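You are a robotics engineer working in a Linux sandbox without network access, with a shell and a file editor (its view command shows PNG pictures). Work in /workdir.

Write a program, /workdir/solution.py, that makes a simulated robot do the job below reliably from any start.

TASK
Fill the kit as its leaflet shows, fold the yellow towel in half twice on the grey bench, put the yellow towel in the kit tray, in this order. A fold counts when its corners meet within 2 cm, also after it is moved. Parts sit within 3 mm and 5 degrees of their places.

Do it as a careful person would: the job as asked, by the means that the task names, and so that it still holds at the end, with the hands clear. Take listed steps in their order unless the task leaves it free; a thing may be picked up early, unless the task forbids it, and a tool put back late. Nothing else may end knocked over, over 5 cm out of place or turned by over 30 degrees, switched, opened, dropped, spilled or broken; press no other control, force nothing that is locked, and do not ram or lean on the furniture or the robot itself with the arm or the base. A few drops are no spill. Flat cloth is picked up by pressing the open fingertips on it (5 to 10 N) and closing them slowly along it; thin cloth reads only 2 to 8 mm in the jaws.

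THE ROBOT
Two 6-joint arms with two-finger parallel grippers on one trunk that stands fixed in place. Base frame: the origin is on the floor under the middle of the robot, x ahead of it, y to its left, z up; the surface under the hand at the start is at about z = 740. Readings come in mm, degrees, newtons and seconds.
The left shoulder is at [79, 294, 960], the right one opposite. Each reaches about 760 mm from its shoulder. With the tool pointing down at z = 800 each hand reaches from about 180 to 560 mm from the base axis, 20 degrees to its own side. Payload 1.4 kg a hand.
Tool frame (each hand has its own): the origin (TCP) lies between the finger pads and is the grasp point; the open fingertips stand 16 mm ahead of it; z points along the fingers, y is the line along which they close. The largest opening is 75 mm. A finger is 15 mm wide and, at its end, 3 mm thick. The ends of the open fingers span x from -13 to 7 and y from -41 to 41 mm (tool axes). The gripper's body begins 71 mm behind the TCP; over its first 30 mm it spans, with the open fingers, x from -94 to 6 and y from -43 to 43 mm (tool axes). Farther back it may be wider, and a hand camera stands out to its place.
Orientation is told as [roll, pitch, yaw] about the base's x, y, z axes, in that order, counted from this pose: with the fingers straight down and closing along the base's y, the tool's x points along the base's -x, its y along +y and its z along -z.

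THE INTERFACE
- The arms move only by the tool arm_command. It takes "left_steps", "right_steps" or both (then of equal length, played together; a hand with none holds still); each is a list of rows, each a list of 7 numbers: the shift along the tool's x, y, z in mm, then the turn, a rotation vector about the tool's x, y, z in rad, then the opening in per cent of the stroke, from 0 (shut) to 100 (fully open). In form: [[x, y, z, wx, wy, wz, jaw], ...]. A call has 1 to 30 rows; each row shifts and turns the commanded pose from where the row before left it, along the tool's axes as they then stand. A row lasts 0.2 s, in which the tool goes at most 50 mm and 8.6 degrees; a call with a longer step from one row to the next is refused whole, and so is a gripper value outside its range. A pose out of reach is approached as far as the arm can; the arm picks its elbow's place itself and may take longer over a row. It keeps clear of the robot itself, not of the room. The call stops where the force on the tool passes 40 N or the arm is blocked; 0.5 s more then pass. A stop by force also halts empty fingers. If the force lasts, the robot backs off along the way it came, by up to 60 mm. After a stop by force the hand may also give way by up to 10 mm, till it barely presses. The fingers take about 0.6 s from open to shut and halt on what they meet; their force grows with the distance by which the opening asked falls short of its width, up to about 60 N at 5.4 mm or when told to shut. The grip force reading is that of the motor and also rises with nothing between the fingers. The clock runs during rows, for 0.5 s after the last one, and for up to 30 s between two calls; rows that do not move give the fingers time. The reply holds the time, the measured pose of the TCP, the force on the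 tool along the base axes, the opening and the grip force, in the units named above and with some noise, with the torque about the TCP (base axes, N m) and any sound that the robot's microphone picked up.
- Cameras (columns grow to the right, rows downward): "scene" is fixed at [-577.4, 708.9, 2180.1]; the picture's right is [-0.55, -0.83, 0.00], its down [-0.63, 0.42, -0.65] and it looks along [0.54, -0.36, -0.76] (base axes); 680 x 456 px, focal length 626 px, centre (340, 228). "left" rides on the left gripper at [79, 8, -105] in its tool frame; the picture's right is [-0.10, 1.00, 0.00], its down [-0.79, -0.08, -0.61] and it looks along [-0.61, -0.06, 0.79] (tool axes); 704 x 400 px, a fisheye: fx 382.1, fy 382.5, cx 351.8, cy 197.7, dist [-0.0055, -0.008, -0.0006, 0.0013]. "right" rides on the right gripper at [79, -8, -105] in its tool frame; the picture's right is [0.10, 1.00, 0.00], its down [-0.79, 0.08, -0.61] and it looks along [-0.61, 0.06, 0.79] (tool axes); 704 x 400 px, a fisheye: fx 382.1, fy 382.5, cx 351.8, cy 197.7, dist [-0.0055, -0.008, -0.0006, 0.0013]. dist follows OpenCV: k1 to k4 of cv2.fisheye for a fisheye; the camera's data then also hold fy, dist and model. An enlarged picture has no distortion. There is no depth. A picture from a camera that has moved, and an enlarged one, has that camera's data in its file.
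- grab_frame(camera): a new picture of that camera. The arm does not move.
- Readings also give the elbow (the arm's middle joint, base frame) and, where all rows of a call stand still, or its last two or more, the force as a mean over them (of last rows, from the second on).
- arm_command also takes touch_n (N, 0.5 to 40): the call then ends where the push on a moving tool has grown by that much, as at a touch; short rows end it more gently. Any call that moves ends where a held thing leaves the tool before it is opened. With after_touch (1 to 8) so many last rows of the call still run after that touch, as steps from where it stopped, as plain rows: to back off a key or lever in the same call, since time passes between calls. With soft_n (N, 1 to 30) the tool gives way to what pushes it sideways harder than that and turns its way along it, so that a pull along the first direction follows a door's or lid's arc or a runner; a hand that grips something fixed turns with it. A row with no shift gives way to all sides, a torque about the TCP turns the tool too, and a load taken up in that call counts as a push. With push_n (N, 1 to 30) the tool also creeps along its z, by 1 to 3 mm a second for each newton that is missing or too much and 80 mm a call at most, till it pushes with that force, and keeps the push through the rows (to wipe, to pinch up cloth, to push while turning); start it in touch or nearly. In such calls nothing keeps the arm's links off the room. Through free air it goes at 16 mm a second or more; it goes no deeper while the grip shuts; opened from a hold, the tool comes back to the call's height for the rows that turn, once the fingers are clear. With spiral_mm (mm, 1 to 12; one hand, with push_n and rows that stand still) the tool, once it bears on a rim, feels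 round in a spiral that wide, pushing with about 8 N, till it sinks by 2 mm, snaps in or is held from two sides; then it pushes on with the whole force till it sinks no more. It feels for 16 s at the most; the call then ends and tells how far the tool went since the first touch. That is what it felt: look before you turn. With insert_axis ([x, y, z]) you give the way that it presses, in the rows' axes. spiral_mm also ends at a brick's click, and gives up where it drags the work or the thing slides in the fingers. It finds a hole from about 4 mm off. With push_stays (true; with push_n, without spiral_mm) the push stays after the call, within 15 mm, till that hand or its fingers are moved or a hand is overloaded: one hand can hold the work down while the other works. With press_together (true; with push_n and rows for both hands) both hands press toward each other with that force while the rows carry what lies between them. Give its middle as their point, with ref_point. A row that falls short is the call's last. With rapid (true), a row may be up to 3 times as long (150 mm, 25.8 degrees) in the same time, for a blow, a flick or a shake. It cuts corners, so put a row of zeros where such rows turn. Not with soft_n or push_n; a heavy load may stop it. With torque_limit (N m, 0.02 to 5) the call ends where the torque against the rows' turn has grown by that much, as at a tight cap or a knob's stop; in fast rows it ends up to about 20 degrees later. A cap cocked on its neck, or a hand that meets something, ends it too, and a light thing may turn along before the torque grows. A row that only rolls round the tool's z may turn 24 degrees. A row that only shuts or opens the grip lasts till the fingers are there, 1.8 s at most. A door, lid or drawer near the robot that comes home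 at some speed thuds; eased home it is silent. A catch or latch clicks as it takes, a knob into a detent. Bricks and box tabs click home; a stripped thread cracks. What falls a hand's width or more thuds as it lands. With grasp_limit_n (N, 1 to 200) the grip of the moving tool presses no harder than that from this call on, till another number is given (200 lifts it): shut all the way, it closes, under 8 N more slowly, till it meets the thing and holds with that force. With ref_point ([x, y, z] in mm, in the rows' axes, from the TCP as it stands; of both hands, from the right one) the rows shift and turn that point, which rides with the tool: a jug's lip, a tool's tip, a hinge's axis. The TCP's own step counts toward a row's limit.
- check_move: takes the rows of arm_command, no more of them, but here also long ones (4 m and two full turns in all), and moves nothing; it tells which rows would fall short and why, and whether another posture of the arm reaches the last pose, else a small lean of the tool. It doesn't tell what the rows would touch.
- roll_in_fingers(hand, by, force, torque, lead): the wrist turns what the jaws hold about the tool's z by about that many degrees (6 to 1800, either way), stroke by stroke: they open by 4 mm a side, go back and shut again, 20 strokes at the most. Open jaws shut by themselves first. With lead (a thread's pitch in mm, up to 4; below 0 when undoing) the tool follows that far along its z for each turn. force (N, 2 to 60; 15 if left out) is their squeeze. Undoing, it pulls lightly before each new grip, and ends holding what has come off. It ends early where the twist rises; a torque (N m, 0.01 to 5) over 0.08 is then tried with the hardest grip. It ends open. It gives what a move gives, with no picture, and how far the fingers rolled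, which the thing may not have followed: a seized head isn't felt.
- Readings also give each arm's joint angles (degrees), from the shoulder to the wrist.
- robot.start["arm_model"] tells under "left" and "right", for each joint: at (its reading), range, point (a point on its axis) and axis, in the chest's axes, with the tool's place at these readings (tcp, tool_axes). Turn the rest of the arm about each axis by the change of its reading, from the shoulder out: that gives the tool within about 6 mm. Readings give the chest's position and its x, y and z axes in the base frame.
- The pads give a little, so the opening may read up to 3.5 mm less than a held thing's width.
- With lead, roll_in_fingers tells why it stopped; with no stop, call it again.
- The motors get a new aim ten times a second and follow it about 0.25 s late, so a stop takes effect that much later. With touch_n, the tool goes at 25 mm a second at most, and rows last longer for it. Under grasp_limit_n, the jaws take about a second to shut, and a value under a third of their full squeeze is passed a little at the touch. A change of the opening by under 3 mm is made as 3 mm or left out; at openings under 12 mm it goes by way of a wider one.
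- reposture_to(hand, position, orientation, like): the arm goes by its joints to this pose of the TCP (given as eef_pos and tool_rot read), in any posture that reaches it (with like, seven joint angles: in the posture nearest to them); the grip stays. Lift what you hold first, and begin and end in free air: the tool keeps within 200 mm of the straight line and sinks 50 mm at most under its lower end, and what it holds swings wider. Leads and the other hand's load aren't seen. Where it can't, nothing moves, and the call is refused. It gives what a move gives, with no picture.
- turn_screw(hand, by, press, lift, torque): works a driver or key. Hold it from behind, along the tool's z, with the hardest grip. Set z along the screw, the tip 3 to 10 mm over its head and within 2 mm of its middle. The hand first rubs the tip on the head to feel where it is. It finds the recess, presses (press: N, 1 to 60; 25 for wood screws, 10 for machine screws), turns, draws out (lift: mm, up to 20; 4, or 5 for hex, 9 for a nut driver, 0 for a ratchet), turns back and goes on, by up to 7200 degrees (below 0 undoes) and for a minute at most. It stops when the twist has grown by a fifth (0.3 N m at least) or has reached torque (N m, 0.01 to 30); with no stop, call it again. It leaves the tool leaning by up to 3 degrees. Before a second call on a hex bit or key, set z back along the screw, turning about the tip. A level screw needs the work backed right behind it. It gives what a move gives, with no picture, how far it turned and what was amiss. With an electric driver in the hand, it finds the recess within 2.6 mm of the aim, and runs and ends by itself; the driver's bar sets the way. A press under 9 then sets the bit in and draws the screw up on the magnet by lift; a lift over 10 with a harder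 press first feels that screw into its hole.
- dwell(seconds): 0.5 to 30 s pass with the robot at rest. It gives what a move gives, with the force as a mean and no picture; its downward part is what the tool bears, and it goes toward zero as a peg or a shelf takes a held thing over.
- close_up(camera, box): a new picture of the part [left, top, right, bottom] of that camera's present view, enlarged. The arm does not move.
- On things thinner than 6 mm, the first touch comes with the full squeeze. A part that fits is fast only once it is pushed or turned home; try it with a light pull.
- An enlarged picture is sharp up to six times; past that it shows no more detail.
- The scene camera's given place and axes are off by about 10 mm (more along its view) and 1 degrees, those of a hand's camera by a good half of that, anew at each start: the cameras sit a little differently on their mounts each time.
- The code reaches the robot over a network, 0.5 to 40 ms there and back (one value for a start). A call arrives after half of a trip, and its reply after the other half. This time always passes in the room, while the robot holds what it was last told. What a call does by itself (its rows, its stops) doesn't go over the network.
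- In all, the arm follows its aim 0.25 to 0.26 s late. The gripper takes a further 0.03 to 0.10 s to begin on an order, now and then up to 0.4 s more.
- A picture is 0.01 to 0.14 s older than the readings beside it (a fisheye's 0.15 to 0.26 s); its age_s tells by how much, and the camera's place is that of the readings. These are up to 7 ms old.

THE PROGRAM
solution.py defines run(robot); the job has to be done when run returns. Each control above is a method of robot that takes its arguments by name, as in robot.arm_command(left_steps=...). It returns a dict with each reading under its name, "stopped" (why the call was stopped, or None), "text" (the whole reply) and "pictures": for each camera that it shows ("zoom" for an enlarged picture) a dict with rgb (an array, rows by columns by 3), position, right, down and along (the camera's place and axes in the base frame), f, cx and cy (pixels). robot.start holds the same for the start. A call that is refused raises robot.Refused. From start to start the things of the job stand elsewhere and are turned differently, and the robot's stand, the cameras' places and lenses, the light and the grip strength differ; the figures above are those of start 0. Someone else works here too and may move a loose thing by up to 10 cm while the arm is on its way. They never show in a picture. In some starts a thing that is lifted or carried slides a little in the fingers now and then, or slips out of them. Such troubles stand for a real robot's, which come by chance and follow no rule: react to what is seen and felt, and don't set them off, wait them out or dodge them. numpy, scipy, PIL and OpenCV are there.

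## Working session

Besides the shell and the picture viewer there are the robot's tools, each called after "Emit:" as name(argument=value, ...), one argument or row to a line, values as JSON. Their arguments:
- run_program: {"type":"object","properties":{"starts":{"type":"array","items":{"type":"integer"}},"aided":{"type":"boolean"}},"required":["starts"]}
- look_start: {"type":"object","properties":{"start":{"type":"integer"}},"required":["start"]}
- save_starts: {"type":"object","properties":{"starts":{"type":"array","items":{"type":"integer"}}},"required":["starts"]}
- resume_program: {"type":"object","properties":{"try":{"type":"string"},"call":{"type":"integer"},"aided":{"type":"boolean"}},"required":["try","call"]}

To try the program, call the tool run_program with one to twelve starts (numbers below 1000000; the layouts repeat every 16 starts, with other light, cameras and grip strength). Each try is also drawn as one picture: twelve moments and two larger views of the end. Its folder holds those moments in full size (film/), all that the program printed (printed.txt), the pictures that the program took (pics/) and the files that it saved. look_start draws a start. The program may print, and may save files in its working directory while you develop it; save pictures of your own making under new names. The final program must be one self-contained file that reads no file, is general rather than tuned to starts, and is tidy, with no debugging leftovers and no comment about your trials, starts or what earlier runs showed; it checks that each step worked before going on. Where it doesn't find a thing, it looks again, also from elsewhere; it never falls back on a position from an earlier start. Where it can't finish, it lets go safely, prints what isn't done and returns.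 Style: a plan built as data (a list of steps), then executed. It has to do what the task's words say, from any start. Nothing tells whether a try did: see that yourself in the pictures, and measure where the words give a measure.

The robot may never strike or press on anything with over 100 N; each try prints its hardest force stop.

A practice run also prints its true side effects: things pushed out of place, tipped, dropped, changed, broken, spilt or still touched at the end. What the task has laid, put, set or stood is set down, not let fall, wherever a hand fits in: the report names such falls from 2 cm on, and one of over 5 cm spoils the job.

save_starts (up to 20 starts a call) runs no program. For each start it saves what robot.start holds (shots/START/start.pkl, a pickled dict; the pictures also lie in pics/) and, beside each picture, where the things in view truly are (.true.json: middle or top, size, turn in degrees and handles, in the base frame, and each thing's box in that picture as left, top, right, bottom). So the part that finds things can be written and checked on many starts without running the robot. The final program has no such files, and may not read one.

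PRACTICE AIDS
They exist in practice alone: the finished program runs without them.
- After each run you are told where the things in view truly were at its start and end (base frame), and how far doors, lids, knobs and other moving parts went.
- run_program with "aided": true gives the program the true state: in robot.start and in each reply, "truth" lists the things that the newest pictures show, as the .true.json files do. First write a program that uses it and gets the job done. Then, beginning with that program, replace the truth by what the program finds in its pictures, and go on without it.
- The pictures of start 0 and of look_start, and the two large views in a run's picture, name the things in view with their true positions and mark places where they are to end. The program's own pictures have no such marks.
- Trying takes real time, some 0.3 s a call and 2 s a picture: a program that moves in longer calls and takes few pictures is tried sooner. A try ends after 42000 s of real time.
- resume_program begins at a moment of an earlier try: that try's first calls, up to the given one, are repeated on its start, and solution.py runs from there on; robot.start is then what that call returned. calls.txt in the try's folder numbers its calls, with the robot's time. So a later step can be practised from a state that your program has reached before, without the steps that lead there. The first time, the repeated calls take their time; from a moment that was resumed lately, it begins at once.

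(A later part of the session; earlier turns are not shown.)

View /workdir/dev/v1.png

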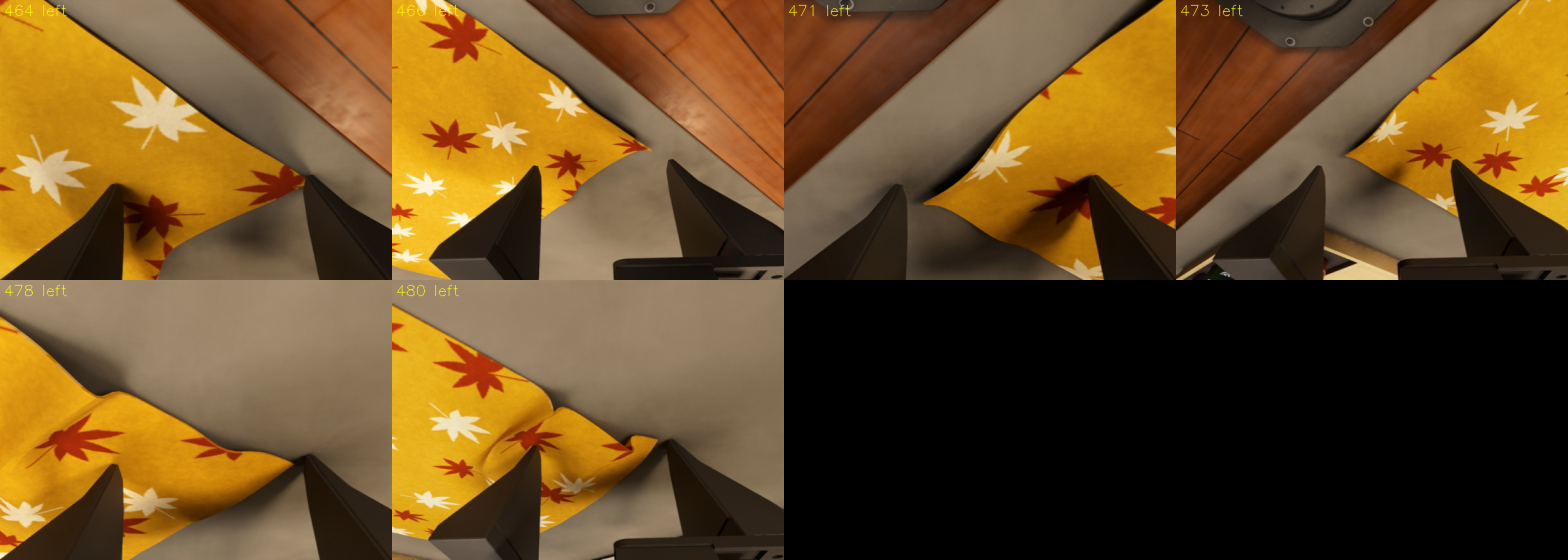

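```bash
cd /workdir && wc -l src/*.py && cat src/a_base.py
```

```text
   495 src/a_base.py
   158 src/b_tray.py
   209 src/c_cell.py
   279 src/d_parts.py
    81 src/e_leaflet.py
   298 src/f_kit.py
   161 src/g_towel.py
   241 src/h_cloth.py
   182 src/i_fold.py
    82 src/j_plan.py
  2186 total
"""Fill the printing kit, fold the yellow towel twice and lay it in the kit tray.

Lengths are in mm. Places are given in the bench frame: its origin lies on the bench under the
middle of the tray as first found, x points to the tray's empty bay, y to the left and z up.
"""
import copy
import itertools
import re
from collections import Counter
from dataclasses import dataclass
from typing import Callable

import cv2
import numpy as np
from scipy import ndimage
from scipy.optimize import least_squares, linear_sum_assignment
from scipy.spatial.transform import Rotation

HANDS = ("left", "right")
BENCH_HEIGHT = 740.0
STROKE = 75.0
FINGERTIP = 16.0
LONGEST_ROW = (49.0, 8.4)
UP = np.array([0.0, 0.0, 1.0])
FINGERS_DOWN = np.diag([-1.0, 1.0, -1.0])


class Failure(Exception):
    """A step that could not be done."""


# ---------------------------------------------------------------- geometry

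def turn(vector):
    return Rotation.from_rotvec(vector).as_matrix()


def turn_vector(matrix):
    return Rotation.from_matrix(matrix).as_rotvec()


def yawed(degrees):
    return turn(np.radians(degrees) * UP)


def pose(position, axes=np.eye(3)):
    result = np.zeros(np.broadcast_shapes(np.shape(position)[:-1], axes.shape[:-2]) + (4, 4))
    result[..., :3, :3], result[..., :3, 3], result[..., 3, 3] = axes, position, 1
    return result


def twist(values):
    """The pose made of a shift and a rotation vector in degrees."""
    return pose(values[:3], turn(np.radians(values[3:])))


def inverse(frame):
    return np.linalg.inv(frame)


def apply(frame, points):
    return np.asarray(points, float) @ frame[:3, :3].T + frame[:3, 3]


def apply_each(frames, points):
    return points @ np.swapaxes(frames[..., :3, :3], -1, -2) + frames[..., None, :3, 3]


def shifted(frame, shift):
    return pose(shift) @ frame


def at_height(frame, z):
    return shifted(frame, (z - frame[2, 3]) * UP)


def blend(first, second, share):
    axes = first[:3, :3] @ turn(share * turn_vector(first[:3, :3].T @ second[:3, :3]))
    return pose(first[:3, 3] + share * (second[:3, 3] - first[:3, 3]), axes)


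def gap(first, second):
    """Distance and angle (degrees) between two poses."""
    step = inverse(first) @ second
    return length(step[:3, 3]), np.degrees(length(turn_vector(step[:3, :3])))


def length(vector):
    return np.linalg.norm(vector, axis=-1)


def unit(vector):
    return vector / (length(vector)[..., None] + 1e-12)


def outside(*excesses):
    """Distance from a box, given how far a point lies beyond each pair of its faces."""
    excess = np.stack(np.broadcast_arrays(*excesses), -1)
    return length(np.maximum(excess, 0)) + np.minimum(excess.max(-1), 0)


def left_of(vector):
    return np.stack([-vector[..., 1], vector[..., 0]], -1)


def heading(vector):
    return np.degrees(np.arctan2(vector[..., 1], vector[..., 0]))


def toward(degrees):
    return np.stack([np.cos(np.radians(degrees)), np.sin(np.radians(degrees))], -1)


def wrapped(degrees, period=360):
    return (degrees + period / 2) % period - period / 2


def raised(xy, z=0.0):
    xy = np.asarray(xy, float)[..., :2]
    return np.concatenate([xy, np.full(xy.shape[:-1] + (1,), z)], -1)


def levelled(frame):
    """The frame as it would stand upright on the bench."""
    return pose(raised(frame[:3, 3]), yawed(heading(frame[:3, 0])))


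def grid(low, high, step):
    xs, ys = (np.arange(a, b + step / 2, step) for a, b in zip(low, high))
    return np.stack(np.meshgrid(xs, ys, indexing="ij"), -1)


def hand_axes(yaw, lean=0.0, roll=0.0):
    """Fingers down, closing across `yaw`; they lean toward `yaw` and roll toward its left."""
    angles = np.stack(np.broadcast_arrays(yaw, roll, np.negative(lean)), -1)
    return Rotation.from_euler("ZXY", angles, degrees=True).as_matrix() @ FINGERS_DOWN


# ---------------------------------------------------------------- cameras

def sample(image, pixels):
    pixels = np.asarray(pixels, np.float32)
    rows = pixels.reshape(-1, 1, 2) if pixels.ndim == 2 else pixels
    values = cv2.remap(image, rows[..., 0], rows[..., 1], cv2.INTER_LINEAR)
    return values[:, 0] if pixels.ndim == 2 else values


def gripper_hulls(opening, back=58):
    """Corner points of both fingers and of their rail, in the tool frame."""
    inner = opening / 2
    finger = np.array([[7, inner, 16], [7, inner + 3, 16], [-13, inner, 16], [-13, inner + 3, 16],
                       [7, inner, -52], [7, inner + 28, -52], [-back, inner, -52], [-back, inner + 28, -52]])
    half = max(inner + 28, 45)
    rail = np.array(list(itertools.product((7, -94), np.linspace(-half, half, 5), (-56, -100))))
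    return [finger, finger * [1, -1, 1], rail]


class View:
    """A picture with its lens and its camera's pose."""

    def __init__(self, picture, frame=None):
        axes = np.array([picture["right"], picture["down"], picture["along"]]).T
        self.read_frame = pose(picture["position"], turn(turn_vector(axes)))
        self.frame = self.read_frame if frame is None else frame
        self.rgb = np.asarray(picture["rgb"], np.uint8)
        self.size = np.array(self.rgb.shape[1::-1])
        self.focal = np.array([picture["f"], picture.get("fy", picture["f"])])
        self.centre = np.array([picture["cx"], picture["cy"]]) - 0.5
        self.fisheye = np.r_[picture["dist"][::-1], 1] if picture.get("model") == "fisheye" else None
        self.clear = np.ones(self.rgb.shape[:2], np.float32)

    @property
    def eye(self):
        return self.frame[:3, 3]

    def pixels(self, local):
        """Pixels of points given in the camera's own axes."""
        if self.fisheye is None:
            return local[..., :2] / np.maximum(local[..., 2:], 1.0) * self.focal + self.centre
        angle = np.arctan2(length(local[..., :2]), local[..., 2])[..., None]
        return unit(local[..., :2]) * angle * np.polyval(self.fisheye, angle ** 2) * self.focal + self.centre

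    def project(self, points):
        return self.pixels(apply(inverse(self.frame), points))

    def rays(self, pixels):
        flat = (np.asarray(pixels, float) - self.centre) / self.focal
        radius = length(flat)[..., None]
        angle = np.arctan(radius)
        for _ in range(0 if self.fisheye is None else 6):
            angle = radius / np.polyval(self.fisheye, angle ** 2)
        return np.concatenate([unit(flat) * np.sin(angle), np.cos(angle)], -1) @ self.frame[:3, :3].T

    def onto(self, pixels, z):
        rays = self.rays(pixels)
        return self.eye + rays * (z - self.eye[2]) / np.minimum(rays[..., 2:], -1e-3)

    def hide(self, points, margin):
        """Mark the outline of these points as hidden."""
        hull = cv2.convexHull(np.clip(self.project(points), -9000, 9000).astype(np.int32))
        cv2.fillConvexPoly(self.clear, hull, 0)
        cv2.polylines(self.clear, [hull], True, 0, max(1, int(2 * margin)))

    def colours(self, points):
        """The colour seen at each point, and whether the point is in plain view."""
        pixels = self.project(points)
        return sample(self.rgb, pixels), sample(self.clear, pixels) > 0.99


# ---------------------------------------------------------------- arms

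class Arm:
    """Kinematics of one arm, with the errors of its readings as learnt from its camera.

    Angles are those of the six moving joints in radians, counted from a straight, level arm.
    """

    JOINTS = [0, 1, 3, 4, 5, 6]
    # Expected size of the errors: stand (mm, degrees), joints 2 to 6, camera mount, sag.
    ERROR_SIZE = np.array([60, 60, 4, 0.5, 0.5, 10, 0.5, 0.7, 3, 3, 3, 6, 6, 6, 0.5, 0.5, 0.5,
                           0.4, 0.4, 0.4, 0.3])
    USUAL_SAG = np.array([0.4, -0.2, 0.9, 0.4])
    STIFFNESS = np.array([80, 80, 80, 10, 10, 10]) * 1000.0
    FRICTION = np.radians([0.15, 0.4, 0.35, 0.28, 0.1, 0.2])
    # Balls (tool frame x, y, z, radius) that the robot keeps off its own body.
    GUARD = np.array([[x, side * y, z, radius] for side in (-1, 1) for x, y, z, radius in (
        (-9, 3, 4, 32), (-80, 27, -65, 27), (-5, 35, -58, 21), (-94, 18, -97, 8),
        (91, 9, -127, 12), (-45, 0, -168, 35))])
    # Radii of the same balls, of the wrist's two motors and of the arm behind them, that the two arms keep apart.
    BALL_RADII = np.array([15, 9, 9, 12, 17, 43] * 2 + [42, 53] + [40] * 4 + [55] * 3)

    def __init__(self, hand, start):
        model = start["arm_model"][hand]
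        chest = np.array(start["chest position"])
        points = np.array(model["point"])[self.JOINTS] + chest
        tool = pose(model["tcp"] + chest, turn(turn_vector(np.array(model["tool_axes"]).T)))
        wrist = points[5] + tool[:3, 2] * ((points[4] - points[5]) @ tool[:3, 2])
        self.hand = hand
        self.pivot = raised(points[0], points[1][2])
        self.links = length(np.diff([self.pivot, *points[1:4], wrist], axis=0))
        self.wrist = apply(inverse(tool), wrist)
        mirrored = -np.sign(model["axis"][0][2])
        travel = np.radians(np.array(model["range"]).T - model["at"])[:, self.JOINTS]
        self.limits = self.inverse_kinematics(tool) + np.sort(travel * [mirrored, 1, 1, 1, mirrored, mirrored], 0)
        self.lens = View(start["pictures"][hand])
        self.jaw = STROKE
        self.note(start)
        self.forget_command()
        self.read_mount = inverse(self.read_tool) @ self.lens.read_frame
        self.rough_stand = pose(-BENCH_HEIGHT * UP)
        self.set_errors(np.zeros(len(self.ERROR_SIZE)))
        self.calibrated = False

    def note(self, reply):
        if self.hand + "_eef_pos" in reply:
            axes = Rotation.from_euler("xyz", reply[self.hand + "_tool_rot"], degrees=True).as_matrix()
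            self.read_tool = pose(reply[self.hand + "_eef_pos"], axes @ FINGERS_DOWN)
            self.width = reply[self.hand + "_width"]

    def forget_command(self):
        self.command, self.lead = self.read_tool, np.zeros(6)

    def rows_through(self, tools, openings):
        """Command rows through these poses, one each; every joint is led by as much as friction holds it back."""
        commands, last = [self.command], self.inverse_kinematics(self.command) - self.lead
        for angles in self.allowed(self.angles_for(np.array(tools))):
            self.lead, last = np.clip(self.lead + 4 * (angles - last), -self.FRICTION, self.FRICTION), angles
            command = self.forward_kinematics(angles + self.lead)
            commands.append(blend(commands[-1], command, 1 / max(1, *np.divide(gap(commands[-1], command), LONGEST_ROW))))
        self.command = commands[-1]
        steps = inverse(commands[:-1]) @ commands[1:]
        jaws = np.broadcast_to(openings, len(tools)) * 100 / STROKE
        rows = np.c_[steps[:, :3, 3], turn_vector(steps[:, :3, :3]), np.clip(jaws, 0, 100)]
        return np.where(abs(rows) < 1e-8, 0, rows)

    def set_errors(self, errors):
        self.errors = errors
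        self.stand = self.rough_stand @ pose(self.pivot) @ twist(errors[:6]) @ pose(-self.pivot)
        self.offsets = np.radians(np.r_[0, errors[6:11]])
        self.mount = self.read_mount @ twist(errors[11:17])
        self.sag = np.radians(self.USUAL_SAG + errors[17:])

    def inverse_kinematics(self, tool):
        wrist = tool[..., :3, :3] @ self.wrist + tool[..., :3, 3] - self.pivot
        azimuth = np.arctan2(wrist[..., 1], wrist[..., 0])
        axes = turn(-azimuth[..., None] * UP) @ tool[..., :3, :3] @ FINGERS_DOWN
        pitch = np.arctan2(axes[..., 0, 2], axes[..., 2, 2]) + np.pi / 2
        offset, upper, fore, hand = self.links
        out = length(wrist[..., :2]) - offset - hand * np.cos(pitch)
        down = -wrist[..., 2] - hand * np.sin(pitch)
        elbow = np.arccos(np.clip((out ** 2 + down ** 2 - upper ** 2 - fore ** 2) / (2 * upper * fore), -1, 1))
        shoulder = np.arctan2(down, out) - np.arctan2(fore * np.sin(elbow), upper + fore * np.cos(elbow))
        return np.stack([-azimuth, shoulder, elbow, pitch - shoulder - elbow,
                         -np.arcsin(np.clip(axes[..., 1, 2], -1, 1)),
                         np.arctan2(axes[..., 1, 0], axes[..., 1, 1])], -1)

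    def forward_kinematics(self, angles):
        slopes = np.cumsum(angles[..., 1:4], -1)
        out, down = self.links[0] + np.cos(slopes) @ self.links[1:], np.sin(slopes) @ self.links[1:]
        wrist = np.stack([out * np.cos(angles[..., 0]), -out * np.sin(angles[..., 0]), -down], -1)
        hand = Rotation.from_euler("YXZ", np.concatenate([slopes[..., 2:] - np.pi / 2, angles[..., 4:]], -1))
        axes = turn(-angles[..., :1] * UP) @ hand.as_matrix() @ FINGERS_DOWN
        return pose(self.pivot + wrist - axes @ self.wrist, axes)

    def deviation(self, angles):
        """True joint angles less the read ones."""
        levers = np.cos(np.cumsum(angles[..., 1:4], -1))
        side, pitch = angles[..., 4], angles[..., 1:4].sum(-1)
        loads = np.stack([levers @ [1, 0.7, 0.3] - 1, levers[..., 1:] @ [1, 0.4] - 1,
                          levers[..., 2] * (0.4 + 0.6 * np.cos(side)), -np.sin(side) * np.sin(pitch)], -1)
        result = np.zeros_like(angles) + self.offsets
        result[..., 1:5] += self.sag * loads
        return result

    def true_pose(self, read_tool):
        angles = self.inverse_kinematics(read_tool)
        return self.stand @ self.forward_kinematics(angles + self.deviation(angles))

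    def angles_for(self, tool):
        """The joint readings at which the tool truly has this pose."""
        angles = self.inverse_kinematics(inverse(self.stand) @ tool)
        return angles - self.deviation(angles - self.deviation(angles))

    def allowed(self, angles):
        """The nearest angles that keep off the joints' ends and off a stretched elbow."""
        return np.clip(angles, self.limits[0] + np.radians([1, 1, 22, 1, 1, 1]), self.limits[1] - np.radians(1))

    def slack(self, tool):
        """Degrees left to the nearest joint limit or to a stretched elbow; negative out of reach."""
        angles = self.angles_for(np.asarray(tool))
        room = np.minimum(angles - self.limits[0], self.limits[1] - angles).min(-1)
        return np.degrees(np.minimum(room, angles[..., 2] - np.radians(16)))

    def body_room(self, tool):
        """Distance of the hand from the robot's own platform, shoulders and mast."""
        x, y, z = np.moveaxis(apply_each(inverse(self.stand) @ tool, self.GUARD[:, :3]), -1, 0)
        platform = outside(x - 158, abs(y) - 432, abs(z - 828) - 33)
        shoulders = outside(np.hypot(x - 60, abs(y) - 300) - 55, abs(z - 920) - 60)
        return (np.min([platform, shoulders, np.hypot(x, y) - 60], 0) - self.GUARD[:, 3]).min(-1)

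    def balls(self, tools):
        """The middles of the balls that cover the hand and the arm, for each tool pose."""
        angles = self.angles_for(tools)
        slopes = np.cumsum(angles[:, 1:4], -1)
        slopes = np.c_[slopes, slopes[:, 2] - np.pi / 2]
        stations = np.subtract.outer([4, 2.15, 1.8, 1.6, 1.4, 1.2, 1, 0.75, 0.5], np.arange(4))
        links = (np.r_[self.links[1:], 64] * np.clip(stations, 0, 1)).T
        out, down = self.links[0] + np.cos(slopes) @ links, np.sin(slopes) @ links
        forearm = np.stack([out * np.cos(angles[:, :1]), -out * np.sin(angles[:, :1]), -down], -1)
        return np.concatenate([apply_each(tools, self.GUARD[:, :3]), apply(self.stand, self.pivot + forearm)], 1)

    def preloaded(self, tool, force):
        """The pose to aim at so that the fingertips, held at `tool`, exert this force."""
        angles = self.angles_for(tool)
        tips = self.true_pose(self.forward_kinematics(angles + 1e-4 * np.eye(7, 6))) @ [0, 0, FINGERTIP, 1]
        torques = (tips[:6, :3] - tips[6, :3]) @ force / 1e-4
        return self.true_pose(self.forward_kinematics(angles + torques / self.STIFFNESS))

    @property
    def tool(self):
        return self.true_pose(self.read_tool)

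    @property
    def aim(self):
        """Where the tool was last sent."""
        return self.true_pose(self.forward_kinematics(self.inverse_kinematics(self.command) - self.lead))

    @property
    def shoulder(self):
        return apply(self.stand, self.pivot)

    def bearing(self, point):
        return heading(np.asarray(point)[..., :2] - self.shoulder[:2])

    def outline(self, opening):
        """Points on the outside of the hand and its camera, in the tool frame."""
        camera = self.mount[:3, 3] + np.array(list(itertools.product((-18, 22), (-20, 20), (-24, 8))))
        wrist = self.wrist + np.array(list(itertools.product((-55, 55), (-55, 55), (0,))))
        return np.vstack(gripper_hulls(opening) + [camera, wrist])

    def joint_path(self, tools):
        """Poses a row apart that lead through these poses with the joints turning evenly."""
        corners = self.allowed(self.angles_for(np.array(tools)))
        angles = np.vstack([np.linspace(*ends, 200) for ends in zip(corners, corners[1:])])
        fine = self.true_pose(self.forward_kinematics(angles))
        steps = inverse(fine[:-1]) @ fine[1:]
        effort = np.cumsum(np.maximum(length(steps[:, :3, 3]) / 38, length(turn_vector(steps[:, :3, :3])) / 0.11))
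        return fine[1:][np.searchsorted(effort, np.linspace(0, effort[-1], int(effort[-1]) + 2)[1:])]

    def calibrate(self, sightings):
        """Fit the errors to pairs of read and true camera poses; returns each pair's misfit."""
        read, true = (np.array(frames) for frames in zip(*sightings))
        if len(sightings) == 1:
            self.rough_stand = levelled(true[0]) @ inverse(levelled(read[0])) @ pose(-BENCH_HEIGHT * UP)
        ahead = pose([0, 0, 220])

        def misfits(errors):
            self.set_errors(errors)
            off = inverse(true @ ahead) @ self.true_pose(read @ inverse(self.read_mount)) @ self.mount @ ahead
            return np.c_[off[:, :3, 3] / 0.5, np.degrees(turn_vector(off[:, :3, :3])) / 0.15]

        def residuals(errors):
            return np.r_[misfits(errors).ravel(), errors / self.ERROR_SIZE]

        best = least_squares(residuals, self.errors, x_scale=self.ERROR_SIZE, method="lm", ftol=1e-4)
        return np.sqrt(np.mean(misfits(best.x) ** 2, 1))


def arms_apart(first, second):
    """The room between two arms, each given with its tool poses, for every pair of poses."""
    ones, others = (arm.balls(tools) for arm, tools in (first, second))
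    distances = length(ones[:, None, :, None] - others[:, None])
    return (distances - np.add.outer(Arm.BALL_RADII, Arm.BALL_RADII)).min((2, 3))


class Rig:
    """Moves the arms and takes pictures, all in the bench frame."""

    def __init__(self, robot):
        self.robot = robot
        self.left, self.right = self.arms = [Arm(hand, robot.start) for hand in HANDS]

    def other(self, arm):
        return self.right if arm is self.left else self.left

    def call(self, control, **arguments):
        reply = getattr(self.robot, control)(**arguments)
        for arm in self.arms:
            arm.note(reply)
        return reply

    def play(self, rows, **options):
        """Send rows for one or both arms; returns why they were stopped, if they were."""
        steps = {arm.hand + "_steps": values.tolist() for arm, values in rows.items()}
        reply = self.call("arm_command", **steps, **options)
        for arm, values in rows.items():
            arm.jaw = values[-1, 6] * STROKE / 100
            if reply["stopped"] or f"{arm.hand} hand out of reach" in reply["text"]:
                arm.forget_command()
        return reply["stopped"]

    def follow(self, paths, openings=None, **options):
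        """Take each arm through its poses, a row each; cloth that brushes off the fingers does not end the move."""
        done, count = 0, max(map(len, paths.values()))
        jaws = {arm: np.broadcast_to(arm.jaw if openings is None else openings, count) for arm in paths}
        while done < count:
            part = slice(done, done + 30)
            stopped = self.play({arm: arm.rows_through(paths[arm][part], jaws[arm][part]) for arm in paths}, **options)
            loss = re.search(r"row (\d+).*left the tool", stopped or "")
            if stopped and not loss:
                return
            done += max(int(loss[1]) - 1, 1) if loss else 30

    def move(self, paths, step=39.0, rest=0, **options):
        """Take each arm in straight lines through its poses, the arms keeping time."""
        corners = {arm: [arm.aim, *path] for arm, path in paths.items()}
        fine = {arm: [] for arm in paths}
        for k in range(max(map(len, paths.values()))):
            spans = np.array([gap(*path[k:k + 2]) for path in corners.values()])
            count = max(1, int(np.ceil((spans / [step, 6.5]).max())))
            for arm, path in corners.items():
                fine[arm] += [blend(*path[k:k + 2], (i + 1) / count) for i in range(count)]
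        self.follow({arm: path + path[-1:] * rest for arm, path in fine.items()}, **options)

    def settle(self, goals, tolerance=1.5, tries=3):
        """Make up for what friction leaves undone."""
        for _ in range(tries):
            misses = {arm: (goal - arm.tool)[:3, 3] for arm, goal in goals.items()}
            SETTLE.append(round(float(max(map(length, misses.values()))), 1))
            if max(map(length, misses.values())) <= tolerance:
                return
            self.move({arm: [shifted(arm.aim, 0.7 * miss)] for arm, miss in misses.items()}, step=3, rest=1)

    def set_jaws(self, openings, **options):
        self.play({arm: np.array([[0] * 6 + [100 * openings[arm] / STROKE]] * 2) for arm in openings}, **options)

    def bear_down(self, arms, newtons):
        """Press on what the hands touch with this force."""
        self.move({arm: [arm.preloaded(arm.tool, -newtons * UP)] for arm in arms}, step=6, rest=1)

    def look(self, arm, at=None):
        """A picture from the hand's camera, enlarged round the points `at` if given."""
        if at is None:
            picture = self.call("grab_frame", camera=arm.hand)["pictures"][arm.hand]
        else:
            pixels = arm.lens.pixels(apply(inverse(arm.tool @ arm.mount), at))
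            low = np.clip(pixels.min(0), 0, arm.lens.size - 40)
            high = np.clip(pixels.max(0), low + 40, arm.lens.size)
            box = [int(value) for value in (*low, *high)]
            picture = self.call("close_up", camera=arm.hand, box=box)["pictures"]["zoom"]
        view = View(picture)
        view.frame = arm.tool @ arm.mount @ inverse(arm.read_tool @ arm.read_mount) @ view.read_frame
        for hull in gripper_hulls(arm.width):
            view.hide(apply(arm.tool, hull), view.focal[0] * (0.02 if arm.calibrated else 0.06))
        return view
```

```bash
cd /workdir && cat src/g_towel.py
```

```text
# ---------------------------------------------------------------- seeing the towel

TOWEL_SIDE = 320.0
CELL = 2.0
# The doubled towel is laid at this heading, so that neither fold needs one hand right behind the other.
SLANT = 35.0


@dataclass
class Corner:
    """A corner of an outline: its tip, where its two sides would meet, their angle and the heading that halves it."""

    tip: np.ndarray
    apex: np.ndarray
    angle: float
    inward: float

    @property
    def bluntness(self):
        return float((self.tip - self.apex) @ toward(self.inward))

    @property
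    def doubt(self):
        """How unlike one of the towel's own corners it is."""
        return abs(self.angle - 88) / (15 if self.angle > 88 else 30) + max(self.bluntness - 6, 0) / 5


class Shape:
    """The towel's outline on the bench: points a cell apart, running anticlockwise."""

    def __init__(self, mask, origin, convex):
        contours = cv2.findContours(np.uint8(mask), cv2.RETR_EXTERNAL, cv2.CHAIN_APPROX_NONE)[0]
        contour = max(contours, key=cv2.contourArea)
        contour = cv2.convexHull(contour, clockwise=True) if convex else contour
        points = origin + CELL * contour[:, 0, ::-1]
        run = np.cumsum(length(points - np.roll(points, 1, 0)))
        points = [np.interp(np.arange(0, run[-1], CELL), run, axis, period=run[-1]) for axis in points.T]
        self.points = ndimage.gaussian_filter1d(points, 1.2, mode="wrap").T
        self.area = cv2.contourArea(contour) * CELL ** 2

    def corners(self):
        def chord(first, last):
            return unit(np.roll(self.points, -last, 0) - np.roll(self.points, -first, 0))

        bend = wrapped(heading(chord(0, 14)) - heading(chord(-14, 0)))
        corners = []
        for k in np.flatnonzero((bend > 28) & (bend == ndimage.maximum_filter1d(bend, 31, mode="wrap"))):
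            near, before, after = np.roll(self.points, 12 - k, 0)[:25], chord(-28, -12)[k], chord(12, 28)[k]
            angle = 180 - wrapped(heading(after) - heading(before))
            inward = heading(after) + angle / 2
            apex = near[0] + before * np.linalg.lstsq(np.c_[before, after], near[-1] - near[0], rcond=0.1)[0][0]
            corners.append(Corner(near[np.argmin(near @ toward(inward))], apex, angle, inward))
        return corners

    def quadrangle(self):
        """The corners next to those of the outline's rectangle: near right, far right, far left and near left."""
        frame, size, _ = self.rectangle()
        places = apply(frame, raised(size / 2 * [[-1, -1], [1, -1], [1, 1], [-1, 1]]))[:, :2]
        corners = self.corners() or [Corner(place, place, 180, 0) for place in places]
        return [min(corners, key=lambda corner: length(corner.tip - place)) for place in places]

    def rectangle(self):
        """The rectangle along the outline's sides: its frame, its size and how far the outline strays from it."""
        middle, size, yaw = cv2.minAreaRect(np.float32(self.points))

        def strays(values):
            x, y, _ = apply(inverse(pose(raised(values[:2]), yawed(values[2]))), raised(self.points)).T
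            return outside(abs(x) - values[3] / 2, abs(y) - values[4] / 2)

        usual = SLANT / 2 + wrapped(yaw - SLANT / 2, 90)
        size = size[::-1] if round((yaw - usual) / 90) % 2 else size
        best = least_squares(strays, [*middle, usual, *size], loss="cauchy", f_scale=2.0).x
        return pose(raised(best[:2]), yawed(best[2])), best[3:], abs(strays(best)).max()


def local_mean(values, mask, spread):
    weights = cv2.GaussianBlur(np.float32(mask), (0, 0), spread / CELL)
    return cv2.GaussianBlur(np.float32(values * mask), (0, 0), spread / CELL) / (weights + 1e-9)


def towel_cells(work, view, cells):
    """Which cells of the bench this picture shows, and which of them the towel covers."""
    for order, frame in known_frames(work, None).items():
        view.hide(body_points(order.kind, frame, 3), 2)
    pixels = view.project(cells)
    colours = sample(balanced(work, view), pixels)
    seen = (sample(view.clear, pixels) > 0.99) & (unit(view.eye - cells)[..., 2] > 0.55)
    seen &= work.leaflet_room(cells) > 4
    view.hide(tray_box(work.tray), 3)
    on_bench = seen & (sample(view.clear, pixels) > 0.99)
    saturation = length(chroma(colours)) * seen
    dyed = on_bench & (saturation > 0.55 * np.median(np.r_[saturation[on_bench & (saturation > 0.33)], 0.6]))
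    dyed = cv2.morphologyEx(np.uint8(dyed), cv2.MORPH_OPEN, np.ones((3, 3))) > 0
    away = ndimage.distance_transform_edt(~dyed) * CELL
    red, green, blue = np.moveaxis(colours, -1, 0)
    cloth, bench = local_mean(red, dyed, 16), local_mean(red, on_bench & (away > 12), 20)
    white = on_bench & (away < 22) & (red > np.maximum((cloth + bench) / 2, 1.1 * bench))
    # The tray's wood is yellowish too, but pale where it is lit.
    yellowness = np.maximum(green - blue, red - green) * seen
    in_tray = ~on_bench & (yellowness > 0.62 * np.median(np.r_[yellowness[yellowness > 0.5], [0.8] * 500]))
    return seen, dyed | white | in_tray


def see_towel(work, level=2.0, convex=False):
    """Look at the towel from above, first where it is expected, till all its outline is seen."""
    cells = raised(grid(*BENCH + [[4], [-4]], CELL), level)
    unknown = (work.leaflet_room(cells) > 12) & (parts_room(work, cells, None) > 40)
    covered, bare, mask = np.zeros((3, *cells.shape[:2]), bool)
    wanted = work.towel_area
    for _ in range(10):
        wanted = wanted[work.random.permutation(len(wanted))[:80]]
        arm = min(work.arms, key=lambda arm: length(wanted.mean(0) + [0, 200, 0] - arm.shoulder))
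        work.park(work.other(arm))
        if not work.face(arm, wanted, border=14, within=650, steepness=0.72).any() and mask.any():
            break
        work.tag = 'towel'
        seen, cloth = towel_cells(work, work.look(arm), cells)
        covered, bare, unknown = covered | cloth, bare | seen & ~cloth, unknown & ~seen
        mask = ndimage.binary_fill_holes(ndimage.binary_closing(covered & ~bare, iterations=2))
        labels, _ = ndimage.label(ndimage.binary_opening(mask, iterations=2))
        sizes = np.bincount(labels.ravel(), minlength=2)[1:] * CELL ** 2
        mask = (labels == np.argmax(sizes) + 1) & (sizes.max() > 2500)
        away = ndimage.distance_transform_edt(~mask) * CELL * mask.any()
        if (unknown & ~mask & (away < 7)).sum() < 10:
            break
        wanted = cells[unknown & (away < 70)]
    if not mask.any():
        raise Failure("the towel is nowhere to be seen")
    work.towel = Shape(mask, cells[0, 0, :2], convex)
    work.towel_area = cells[(away > 10) & (away < 20)]
    VIEWS[-1].update(shape=work.towel.points)
    show(work)


def lying_end(work, guess, width, lifted):
    """The frame of the strip's end, with x along the strip, as both hands see it past the points `lifted`."""
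    cells = apply(guess, raised(grid([-80, -width / 2 - 50], [60, width / 2 + 50], CELL), 2))
    points, covered = [], []
    for arm in work.arms:
        work.tag = 'snap'
        view = work.look(arm)
        view.hide(lifted, 4)
        seen, cloth = towel_cells(work, view, cells)
        points.append(cells[seen])
        covered.append(cloth[seen])
    points, covered = np.concatenate(points), np.concatenate(covered)

    def frame(values):
        return guess @ pose(raised(values[:2]), yawed(values[2]))

    def misfits(values, blur):
        x, y, _ = apply(inverse(frame(values)), points).T
        return np.r_[0.5 - 0.5 * np.tanh(outside(-x, abs(y) - width / 2) / blur) - covered, 0.01 * values]

    values = np.zeros(3)
    for blur in (12, 3):
        values = least_squares(misfits, values, args=(blur,)).x
    log('lying end', values, len(points), covered.mean(), np.mean(abs(misfits(values, 1)) > 0.5), apply(frame(values), [0, -width / 2, 0]))
    return frame(values)
```

```bash
cd /workdir && cat src/h_cloth.py
```

```text
# ---------------------------------------------------------------- handling cloth

# For so many layers of cloth: the force with which the fingertips press on them, and the opening that holds them.
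PINCHES = {1: (10, 0.5), 2: (12, 2.5), 4: (14, 3.5)}
INSET = 28.0
# Turns of a hand about the axes of a hanger, those that disturb the cloth least coming first.
NUDGE_COST = np.array([1, 0.3, 1.3])
NUDGES = np.array(sorted(itertools.product(range(-72, 73, 8), repeat=3), key=lambda angles: length(NUDGE_COST * angles)))
IMPOSSIBLE = 1000


def tip_pose(place, axes):
    """The hand's pose with the lowest edge of its fingertips at this place."""
    drop = np.minimum(axes[..., 2, 0] * 7, axes[..., 2, 0] * -13)
    return pose(place - FINGERTIP * axes[..., 2] - drop[..., None] * UP, axes)


def hand_room(work, arm, tools, opening=20.0):
    """How freely the hand can take each pose; negative where it cannot."""
    room = np.minimum(arm.slack(tools) - 2, arm.body_room(tools) - 8)
    shape = hand_points(arm, opening)
    points, margin = apply_each(tools[room > 0], shape), np.where(shape[:, 2] > -20, -10, 8)
    rooms = [points[..., 2] - margin, work.leaflet_room(points) - 10, work.tray_room(points) - margin / 2,
             parts_room(work, points, None) - 4]
    room[room > 0] = np.minimum(room[room > 0], np.min(rooms, (0, 2), initial=10))
    return room


def cheapest(choices):
    """Given each hand's poses with their costs: the best set in which the arms keep apart, and its cost."""
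    picks = {arm: np.argsort(costs)[:90] for arm, (_, costs) in choices.items()}
    tools, costs = ([choices[arm][column][pick] for arm, pick in picks.items()] for column in (0, 1))
    total = costs[0]
    if len(choices) == 2:
        total = np.add.outer(*costs) + crowding(arms_apart(*zip(choices, tools)) / 2)
    best = np.unravel_index(np.argmin(total), total.shape)
    return {arm: poses[k] for arm, poses, k in zip(choices, tools, best)}, total[best]


def crowding(room):
    """The cost of having so little room."""
    return 5 * np.maximum(5 - room, 0) + IMPOSSIBLE * (room <= 0)


def eased(work, tools, bar=np.eye(4)):
    """The poses nearest to these that the hands can take with their fingertips in the same places."""
    for count, enough in ((1, 15), (300, IMPOSSIBLE), (len(NUDGES), np.inf)):
        turns = bar[:3, :3] @ turn(np.radians(NUDGES[:count])) @ bar[:3, :3].T
        choices = {}
        for arm, tool in tools.items():
            poses = pose(apply(tool, FINGERTIP * UP), turns @ tool[:3, :3]) @ pose(-FINGERTIP * UP)
            choices[arm] = poses, length(NUDGES[:count] * NUDGE_COST) + crowding(hand_room(work, arm, poses))
        best, cost = cheapest(choices)
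        if cost < enough:
            break
    return best


def pinches(work, arm, place, axes, yaws, tilt=0.0):
    """Poses with their costs for a pinch along one of the headings `axes`, the middle one for choice.

    The hand faces roughly one of the `yaws`; `tilt` lowers the finger at the back.
    """
    axis, yaw, lean = (values.ravel() for values in np.meshgrid(axes, yaws, np.arange(-30, 55, 3)))
    tilts = turn(np.radians(tilt) * raised(toward(axis - 90)))
    tools = tip_pose(place, tilts @ hand_axes(axis + 90 * np.sign(wrapped(yaw - axis)), lean))
    room = np.minimum(hand_room(work, arm, tools, 55), arm.slack(shifted(tools, 40 * UP)))
    return tools, abs(lean) + 1.7 * abs(axis - np.mean(axes)) + 12 * abs(arm.angles_for(tools)[:, 5]) + crowding(room)


def plan_pinch(work, places, axes, yaws, play=0, tilt=0.0):
    """The best hands and poses for pinches at one or two places on the bench, or None."""
    places, slews = raised(places), np.arange(-play, play + 1, 10)
    places[:, 2] = TRAY_FLOOR * (work.tray_room(places + UP) < 0)
    teams = [arms for arms in itertools.permutations(work.arms, len(places))
             if (places[0] - places[-1]) @ (arms[0].shoulder - arms[-1].shoulder) >= 0]
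    plans = [cheapest({arm: pinches(work, arm, place, axis + slews, yaw, tilt)
                       for arm, place, axis, yaw in zip(arms, places, axes, yaws)}) for arms in teams]
    tools, cost = min(plans, key=lambda plan: plan[1])
    return tools if cost < IMPOSSIBLE else None


def has_cloth(arm):
    return arm.width > arm.jaw + 0.5


def pinch(work, tools, opening, layers=1, pinned=np.zeros(3)):
    """Press the open fingertips on the cloth and gather it."""
    for arm in work.arms:
        if arm not in tools:
            work.park(arm)
    above = eased(work, {arm: work.outward(arm, shifted(tools[arm], 85 * UP), 120 * (len(tools) - 1)) for arm in tools})
    for arm in sorted(above, key=work.is_parked):
        arm.jaw = opening
        work.reach(arm, above[arm], 120)
    work.move({arm: [shifted(tool, 55 * UP), shifted(tool, 12 * UP)] for arm, tool in tools.items()}, step=20, rest=1)
    work.move({arm: [shifted(tool, UP)] for arm, tool in tools.items()}, step=6)
    force, shut = PINCHES[layers]
    work.bear_down(tools, force)
    work_jaws(work, tools, [*np.arange(shut, opening - 3, 4)[::-1], shut], pinned)
    say(work, 'pinned', {a: apply(a.tool, 16 * UP) - apply(t, 16 * UP) - (opening - a.width) / 2 * pinned for a, t in tools.items()})
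    say(work, 'shut')
    if not all(map(has_cloth, tools)):
        raise Failure("the fingers did not catch the cloth")


def work_jaws(work, arms, openings, pinned):
    """Take the jaws through these openings; the finger on the side `pinned` stays in its place."""
    paths = {}
    for arm in arms:
        way = unit(arm.aim[:3, 1] * [1, 1, bool(pinned[2])])
        paths[arm] = [shifted(arm.aim, (arm.jaw - opening) / 2 * np.sign(way @ pinned) * way) for opening in openings]
    work.follow(paths, openings, grasp_limit_n=200)


def take_near_edge(work, layers, depth, toe, yaws, trailing):
    """Gather `depth` of the towel at its near corners, the pinches turned toward them by `toe`, and lift it.

    The hands' `yaws` and the hanger's `trailing` side are counted from the way into the cloth.
    """
    right, _, _, left = (corner.apex for corner in work.towel.quadrangle())
    along, opening = unit(right - left), depth / np.cos(np.radians(toe)) + 12
    inward = left_of(along)
    axes = heading(inward) + np.array([-toe, toe])
    places = [left + INSET * along, right - INSET * along] + depth * inward - opening / 2 * toward(axes)
    tools = plan_pinch(work, places, axes, heading(inward) + np.array(yaws), tilt=1.5)
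    if tools is None:
        raise Failure("the towel's near corners cannot be reached")
    log('edge', [(a.hand, round(heading(-t[:3, 0])), round(-t[2, 0] * 57)) for a, t in tools.items()])
    pinch(work, tools, opening, layers, raised(inward))
    hanger = Hanger(work, tools, heading(inward) + trailing)
    hanger.go([shifted(hanger.frame, raised(60 * inward, 150)), shifted(hanger.frame, raised(110 * inward, 290))])
    return hanger


def scoop(work, side):
    """Pin the bundle with the left hand, and push its edge along the y axis of `side` into the right jaws."""
    (left, right), axis = work.arms, heading(side[:3, 0])
    tools, cost = cheapest({arm: pinches(work, arm, apply(side, place), axis, (axis - 90, axis + 90), tilt)
                            for arm, place, tilt in ((left, [118, 0, 5], -22), (right, [43, 0, 12], 18))})
    if cost >= IMPOSSIBLE:
        raise Failure("the folded towel cannot be reached")
    lower = -np.sign(tools[right][2, 1])

    def scooping(x, z=0.0, tilt=18.0, opening=60.0):
        axes = turn(np.radians(18 - tilt) * side[:3, 1]) @ tools[right][:3, :3]
        return tip_pose(apply(side, [x, 0, z]) - lower * (opening / 2 + 3) * axes[:, 1], axes)

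    left.jaw, right.jaw = 0, 60
    for arm, tool in ((left, tools[left]), (right, scooping(-12, -3))):
        work.reach(arm, shifted(tool, 50 * UP))
        work.move({arm: [shifted(tool, 10 * UP), tool]}, step=7, rest=1)
    work.bear_down([left], 5)
    stations = np.vstack([np.linspace([-8, -4, 18, 60], [22, -4, 18, 60], 7), np.linspace([24, -4, 22, 57], [36, -1, 52, 32], 6)])
    work.follow({right: [scooping(*station) for station in stations]}, stations[:, 3])
    log('push', (right.tool - scooping(0, 0, *stations[-1, 2:]))[:3, 3])
    work_jaws(work, [right], [24, 16, 8, 0, 0], lower * right.tool[:3, 1])
    say(work, 'scooped')
    work.tag = 'snap'
    behind = apply(side, raised(grid([-6, -24], [18, 24], CELL), 2))
    view = work.look(right)
    left_behind = length(chroma(sample(balanced(work, view), view.project(behind))))[view.colours(behind)[1]] > 0.45
    log('behind', len(left_behind), left_behind.sum())
    if right.width < 3.6 or left_behind.sum() > 0.3 * len(left_behind):
        raise Failure("the fingers did not catch all layers")
    work.move({left: [shifted(left.tool, 60 * UP)]}, step=15)
    return Hanger(work, [right], axis)


class Hanger:
    """The hands that hold the cloth, moved as one rigid bar.

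    The bar's frame lies midway between the fingertips, with y along the bar; the cloth trails along x.
    """

    def __init__(self, work, arms, trailing):
        tips = [apply(arm.tool, FINGERTIP * UP) for arm in arms]
        if len(tips) == 2:
            trailing += wrapped(heading(tips[0] - tips[1]) + 90 - trailing, 180)
        self.work = work
        self.frame = pose(raised(np.mean(tips, 0)), yawed(trailing))
        self.hands = {arm: inverse(at_height(self.frame, tip[2])) @ arm.tool for arm, tip in zip(arms, tips)}
        self.sides = {arm: np.sign(round(apply(hand, FINGERTIP * UP)[1])) for arm, hand in self.hands.items()}

    @property
    def place(self):
        return self.frame[:2, 3]

    @property
    def loaded(self):
        return all(map(has_cloth, self.hands))

    def go(self, frames, step=25.0, rest=0):
        """Carry the bar through these frames."""
        stations = [eased(self.work, {arm: frame @ hand for arm, hand in self.hands.items()}, frame) for frame in frames]
        self.work.move({arm: [tools[arm] for tools in stations] for arm in self.hands}, step, rest)
        self.frame = frames[-1]

    def widen(self, distance):
        self.hands = {arm: shifted(hand, [0, self.sides[arm] * distance / 2, 0]) for arm, hand in self.hands.items()}

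    def tighten(self):
        """Draw the hands apart till the cloth holds them back; returns how far apart they are then."""
        for _ in range(10):
            self.widen(24)
            self.go([self.frame], 6, 1)
            asked, span = (length(np.subtract(*(apply(tool, FINGERTIP * UP) for tool in tools)))
                           for tools in (self.hands.values(), [arm.tool for arm in self.hands]))
            if asked - span > 11 or not self.loaded:
                break
        log('taut', asked, span)
        self.widen(span - asked - 3)
        return span

    def lay(self, end, hang, run_up=np.inf):
        """Lay the cloth, which hangs that far down, on what is under the frame `end`, and let go there."""
        stations = [(min(1.07 * hang + 25, run_up), hang + 25, 0), (min(1.07 * hang, run_up - 15), 0.97 * hang, 0),
                    (0.8 * hang, 0.8 * hang, 0), (0.47 * hang, 0.47 * hang + 5, 10), (20, 28, 30), (0, 10, 35)]
        frames = [end @ twist([x, 0, z, 0, -tilt, 0]) for x, z, tilt in stations]
        self.go(frames[:1], rest=3)
        say(self.work, 'hung')
        self.go(frames[1:], rest=1)
        self.work.set_jaws({arm: 22 for arm in self.hands})
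        self.go([end @ twist([-22, 0, 55, 0, -30, 0])], 15)
        self.widen(90)
        self.go([end @ twist([-10, 0, 110, 0, -10, 0])])
        say(self.work, 'laid')
        self.work.expect_towel(end, [-35, -180], [hang + 45, 180])

    def put_down(self, end, depth):
        """Let go so that the gathered cloth unfolds onto the y axis of the frame `end`."""
        self.go([end @ twist([depth + 8, 0, 36, 0, -20, 0]), end @ twist([depth, 0, 21, 0, -27, 0])], 10, 1)
        say(self.work, 'down')
        work_jaws(self.work, self.hands, [10, 22, 36, 50, 50], end[:3, 0])
        say(self.work, 'open')
        self.go([end @ twist([depth - 25, 0, 70, 0, -25, 0])], 15)
        self.widen(90)
        self.go([end @ pose([depth, 0, 120])])
        say(self.work, 'left')
```

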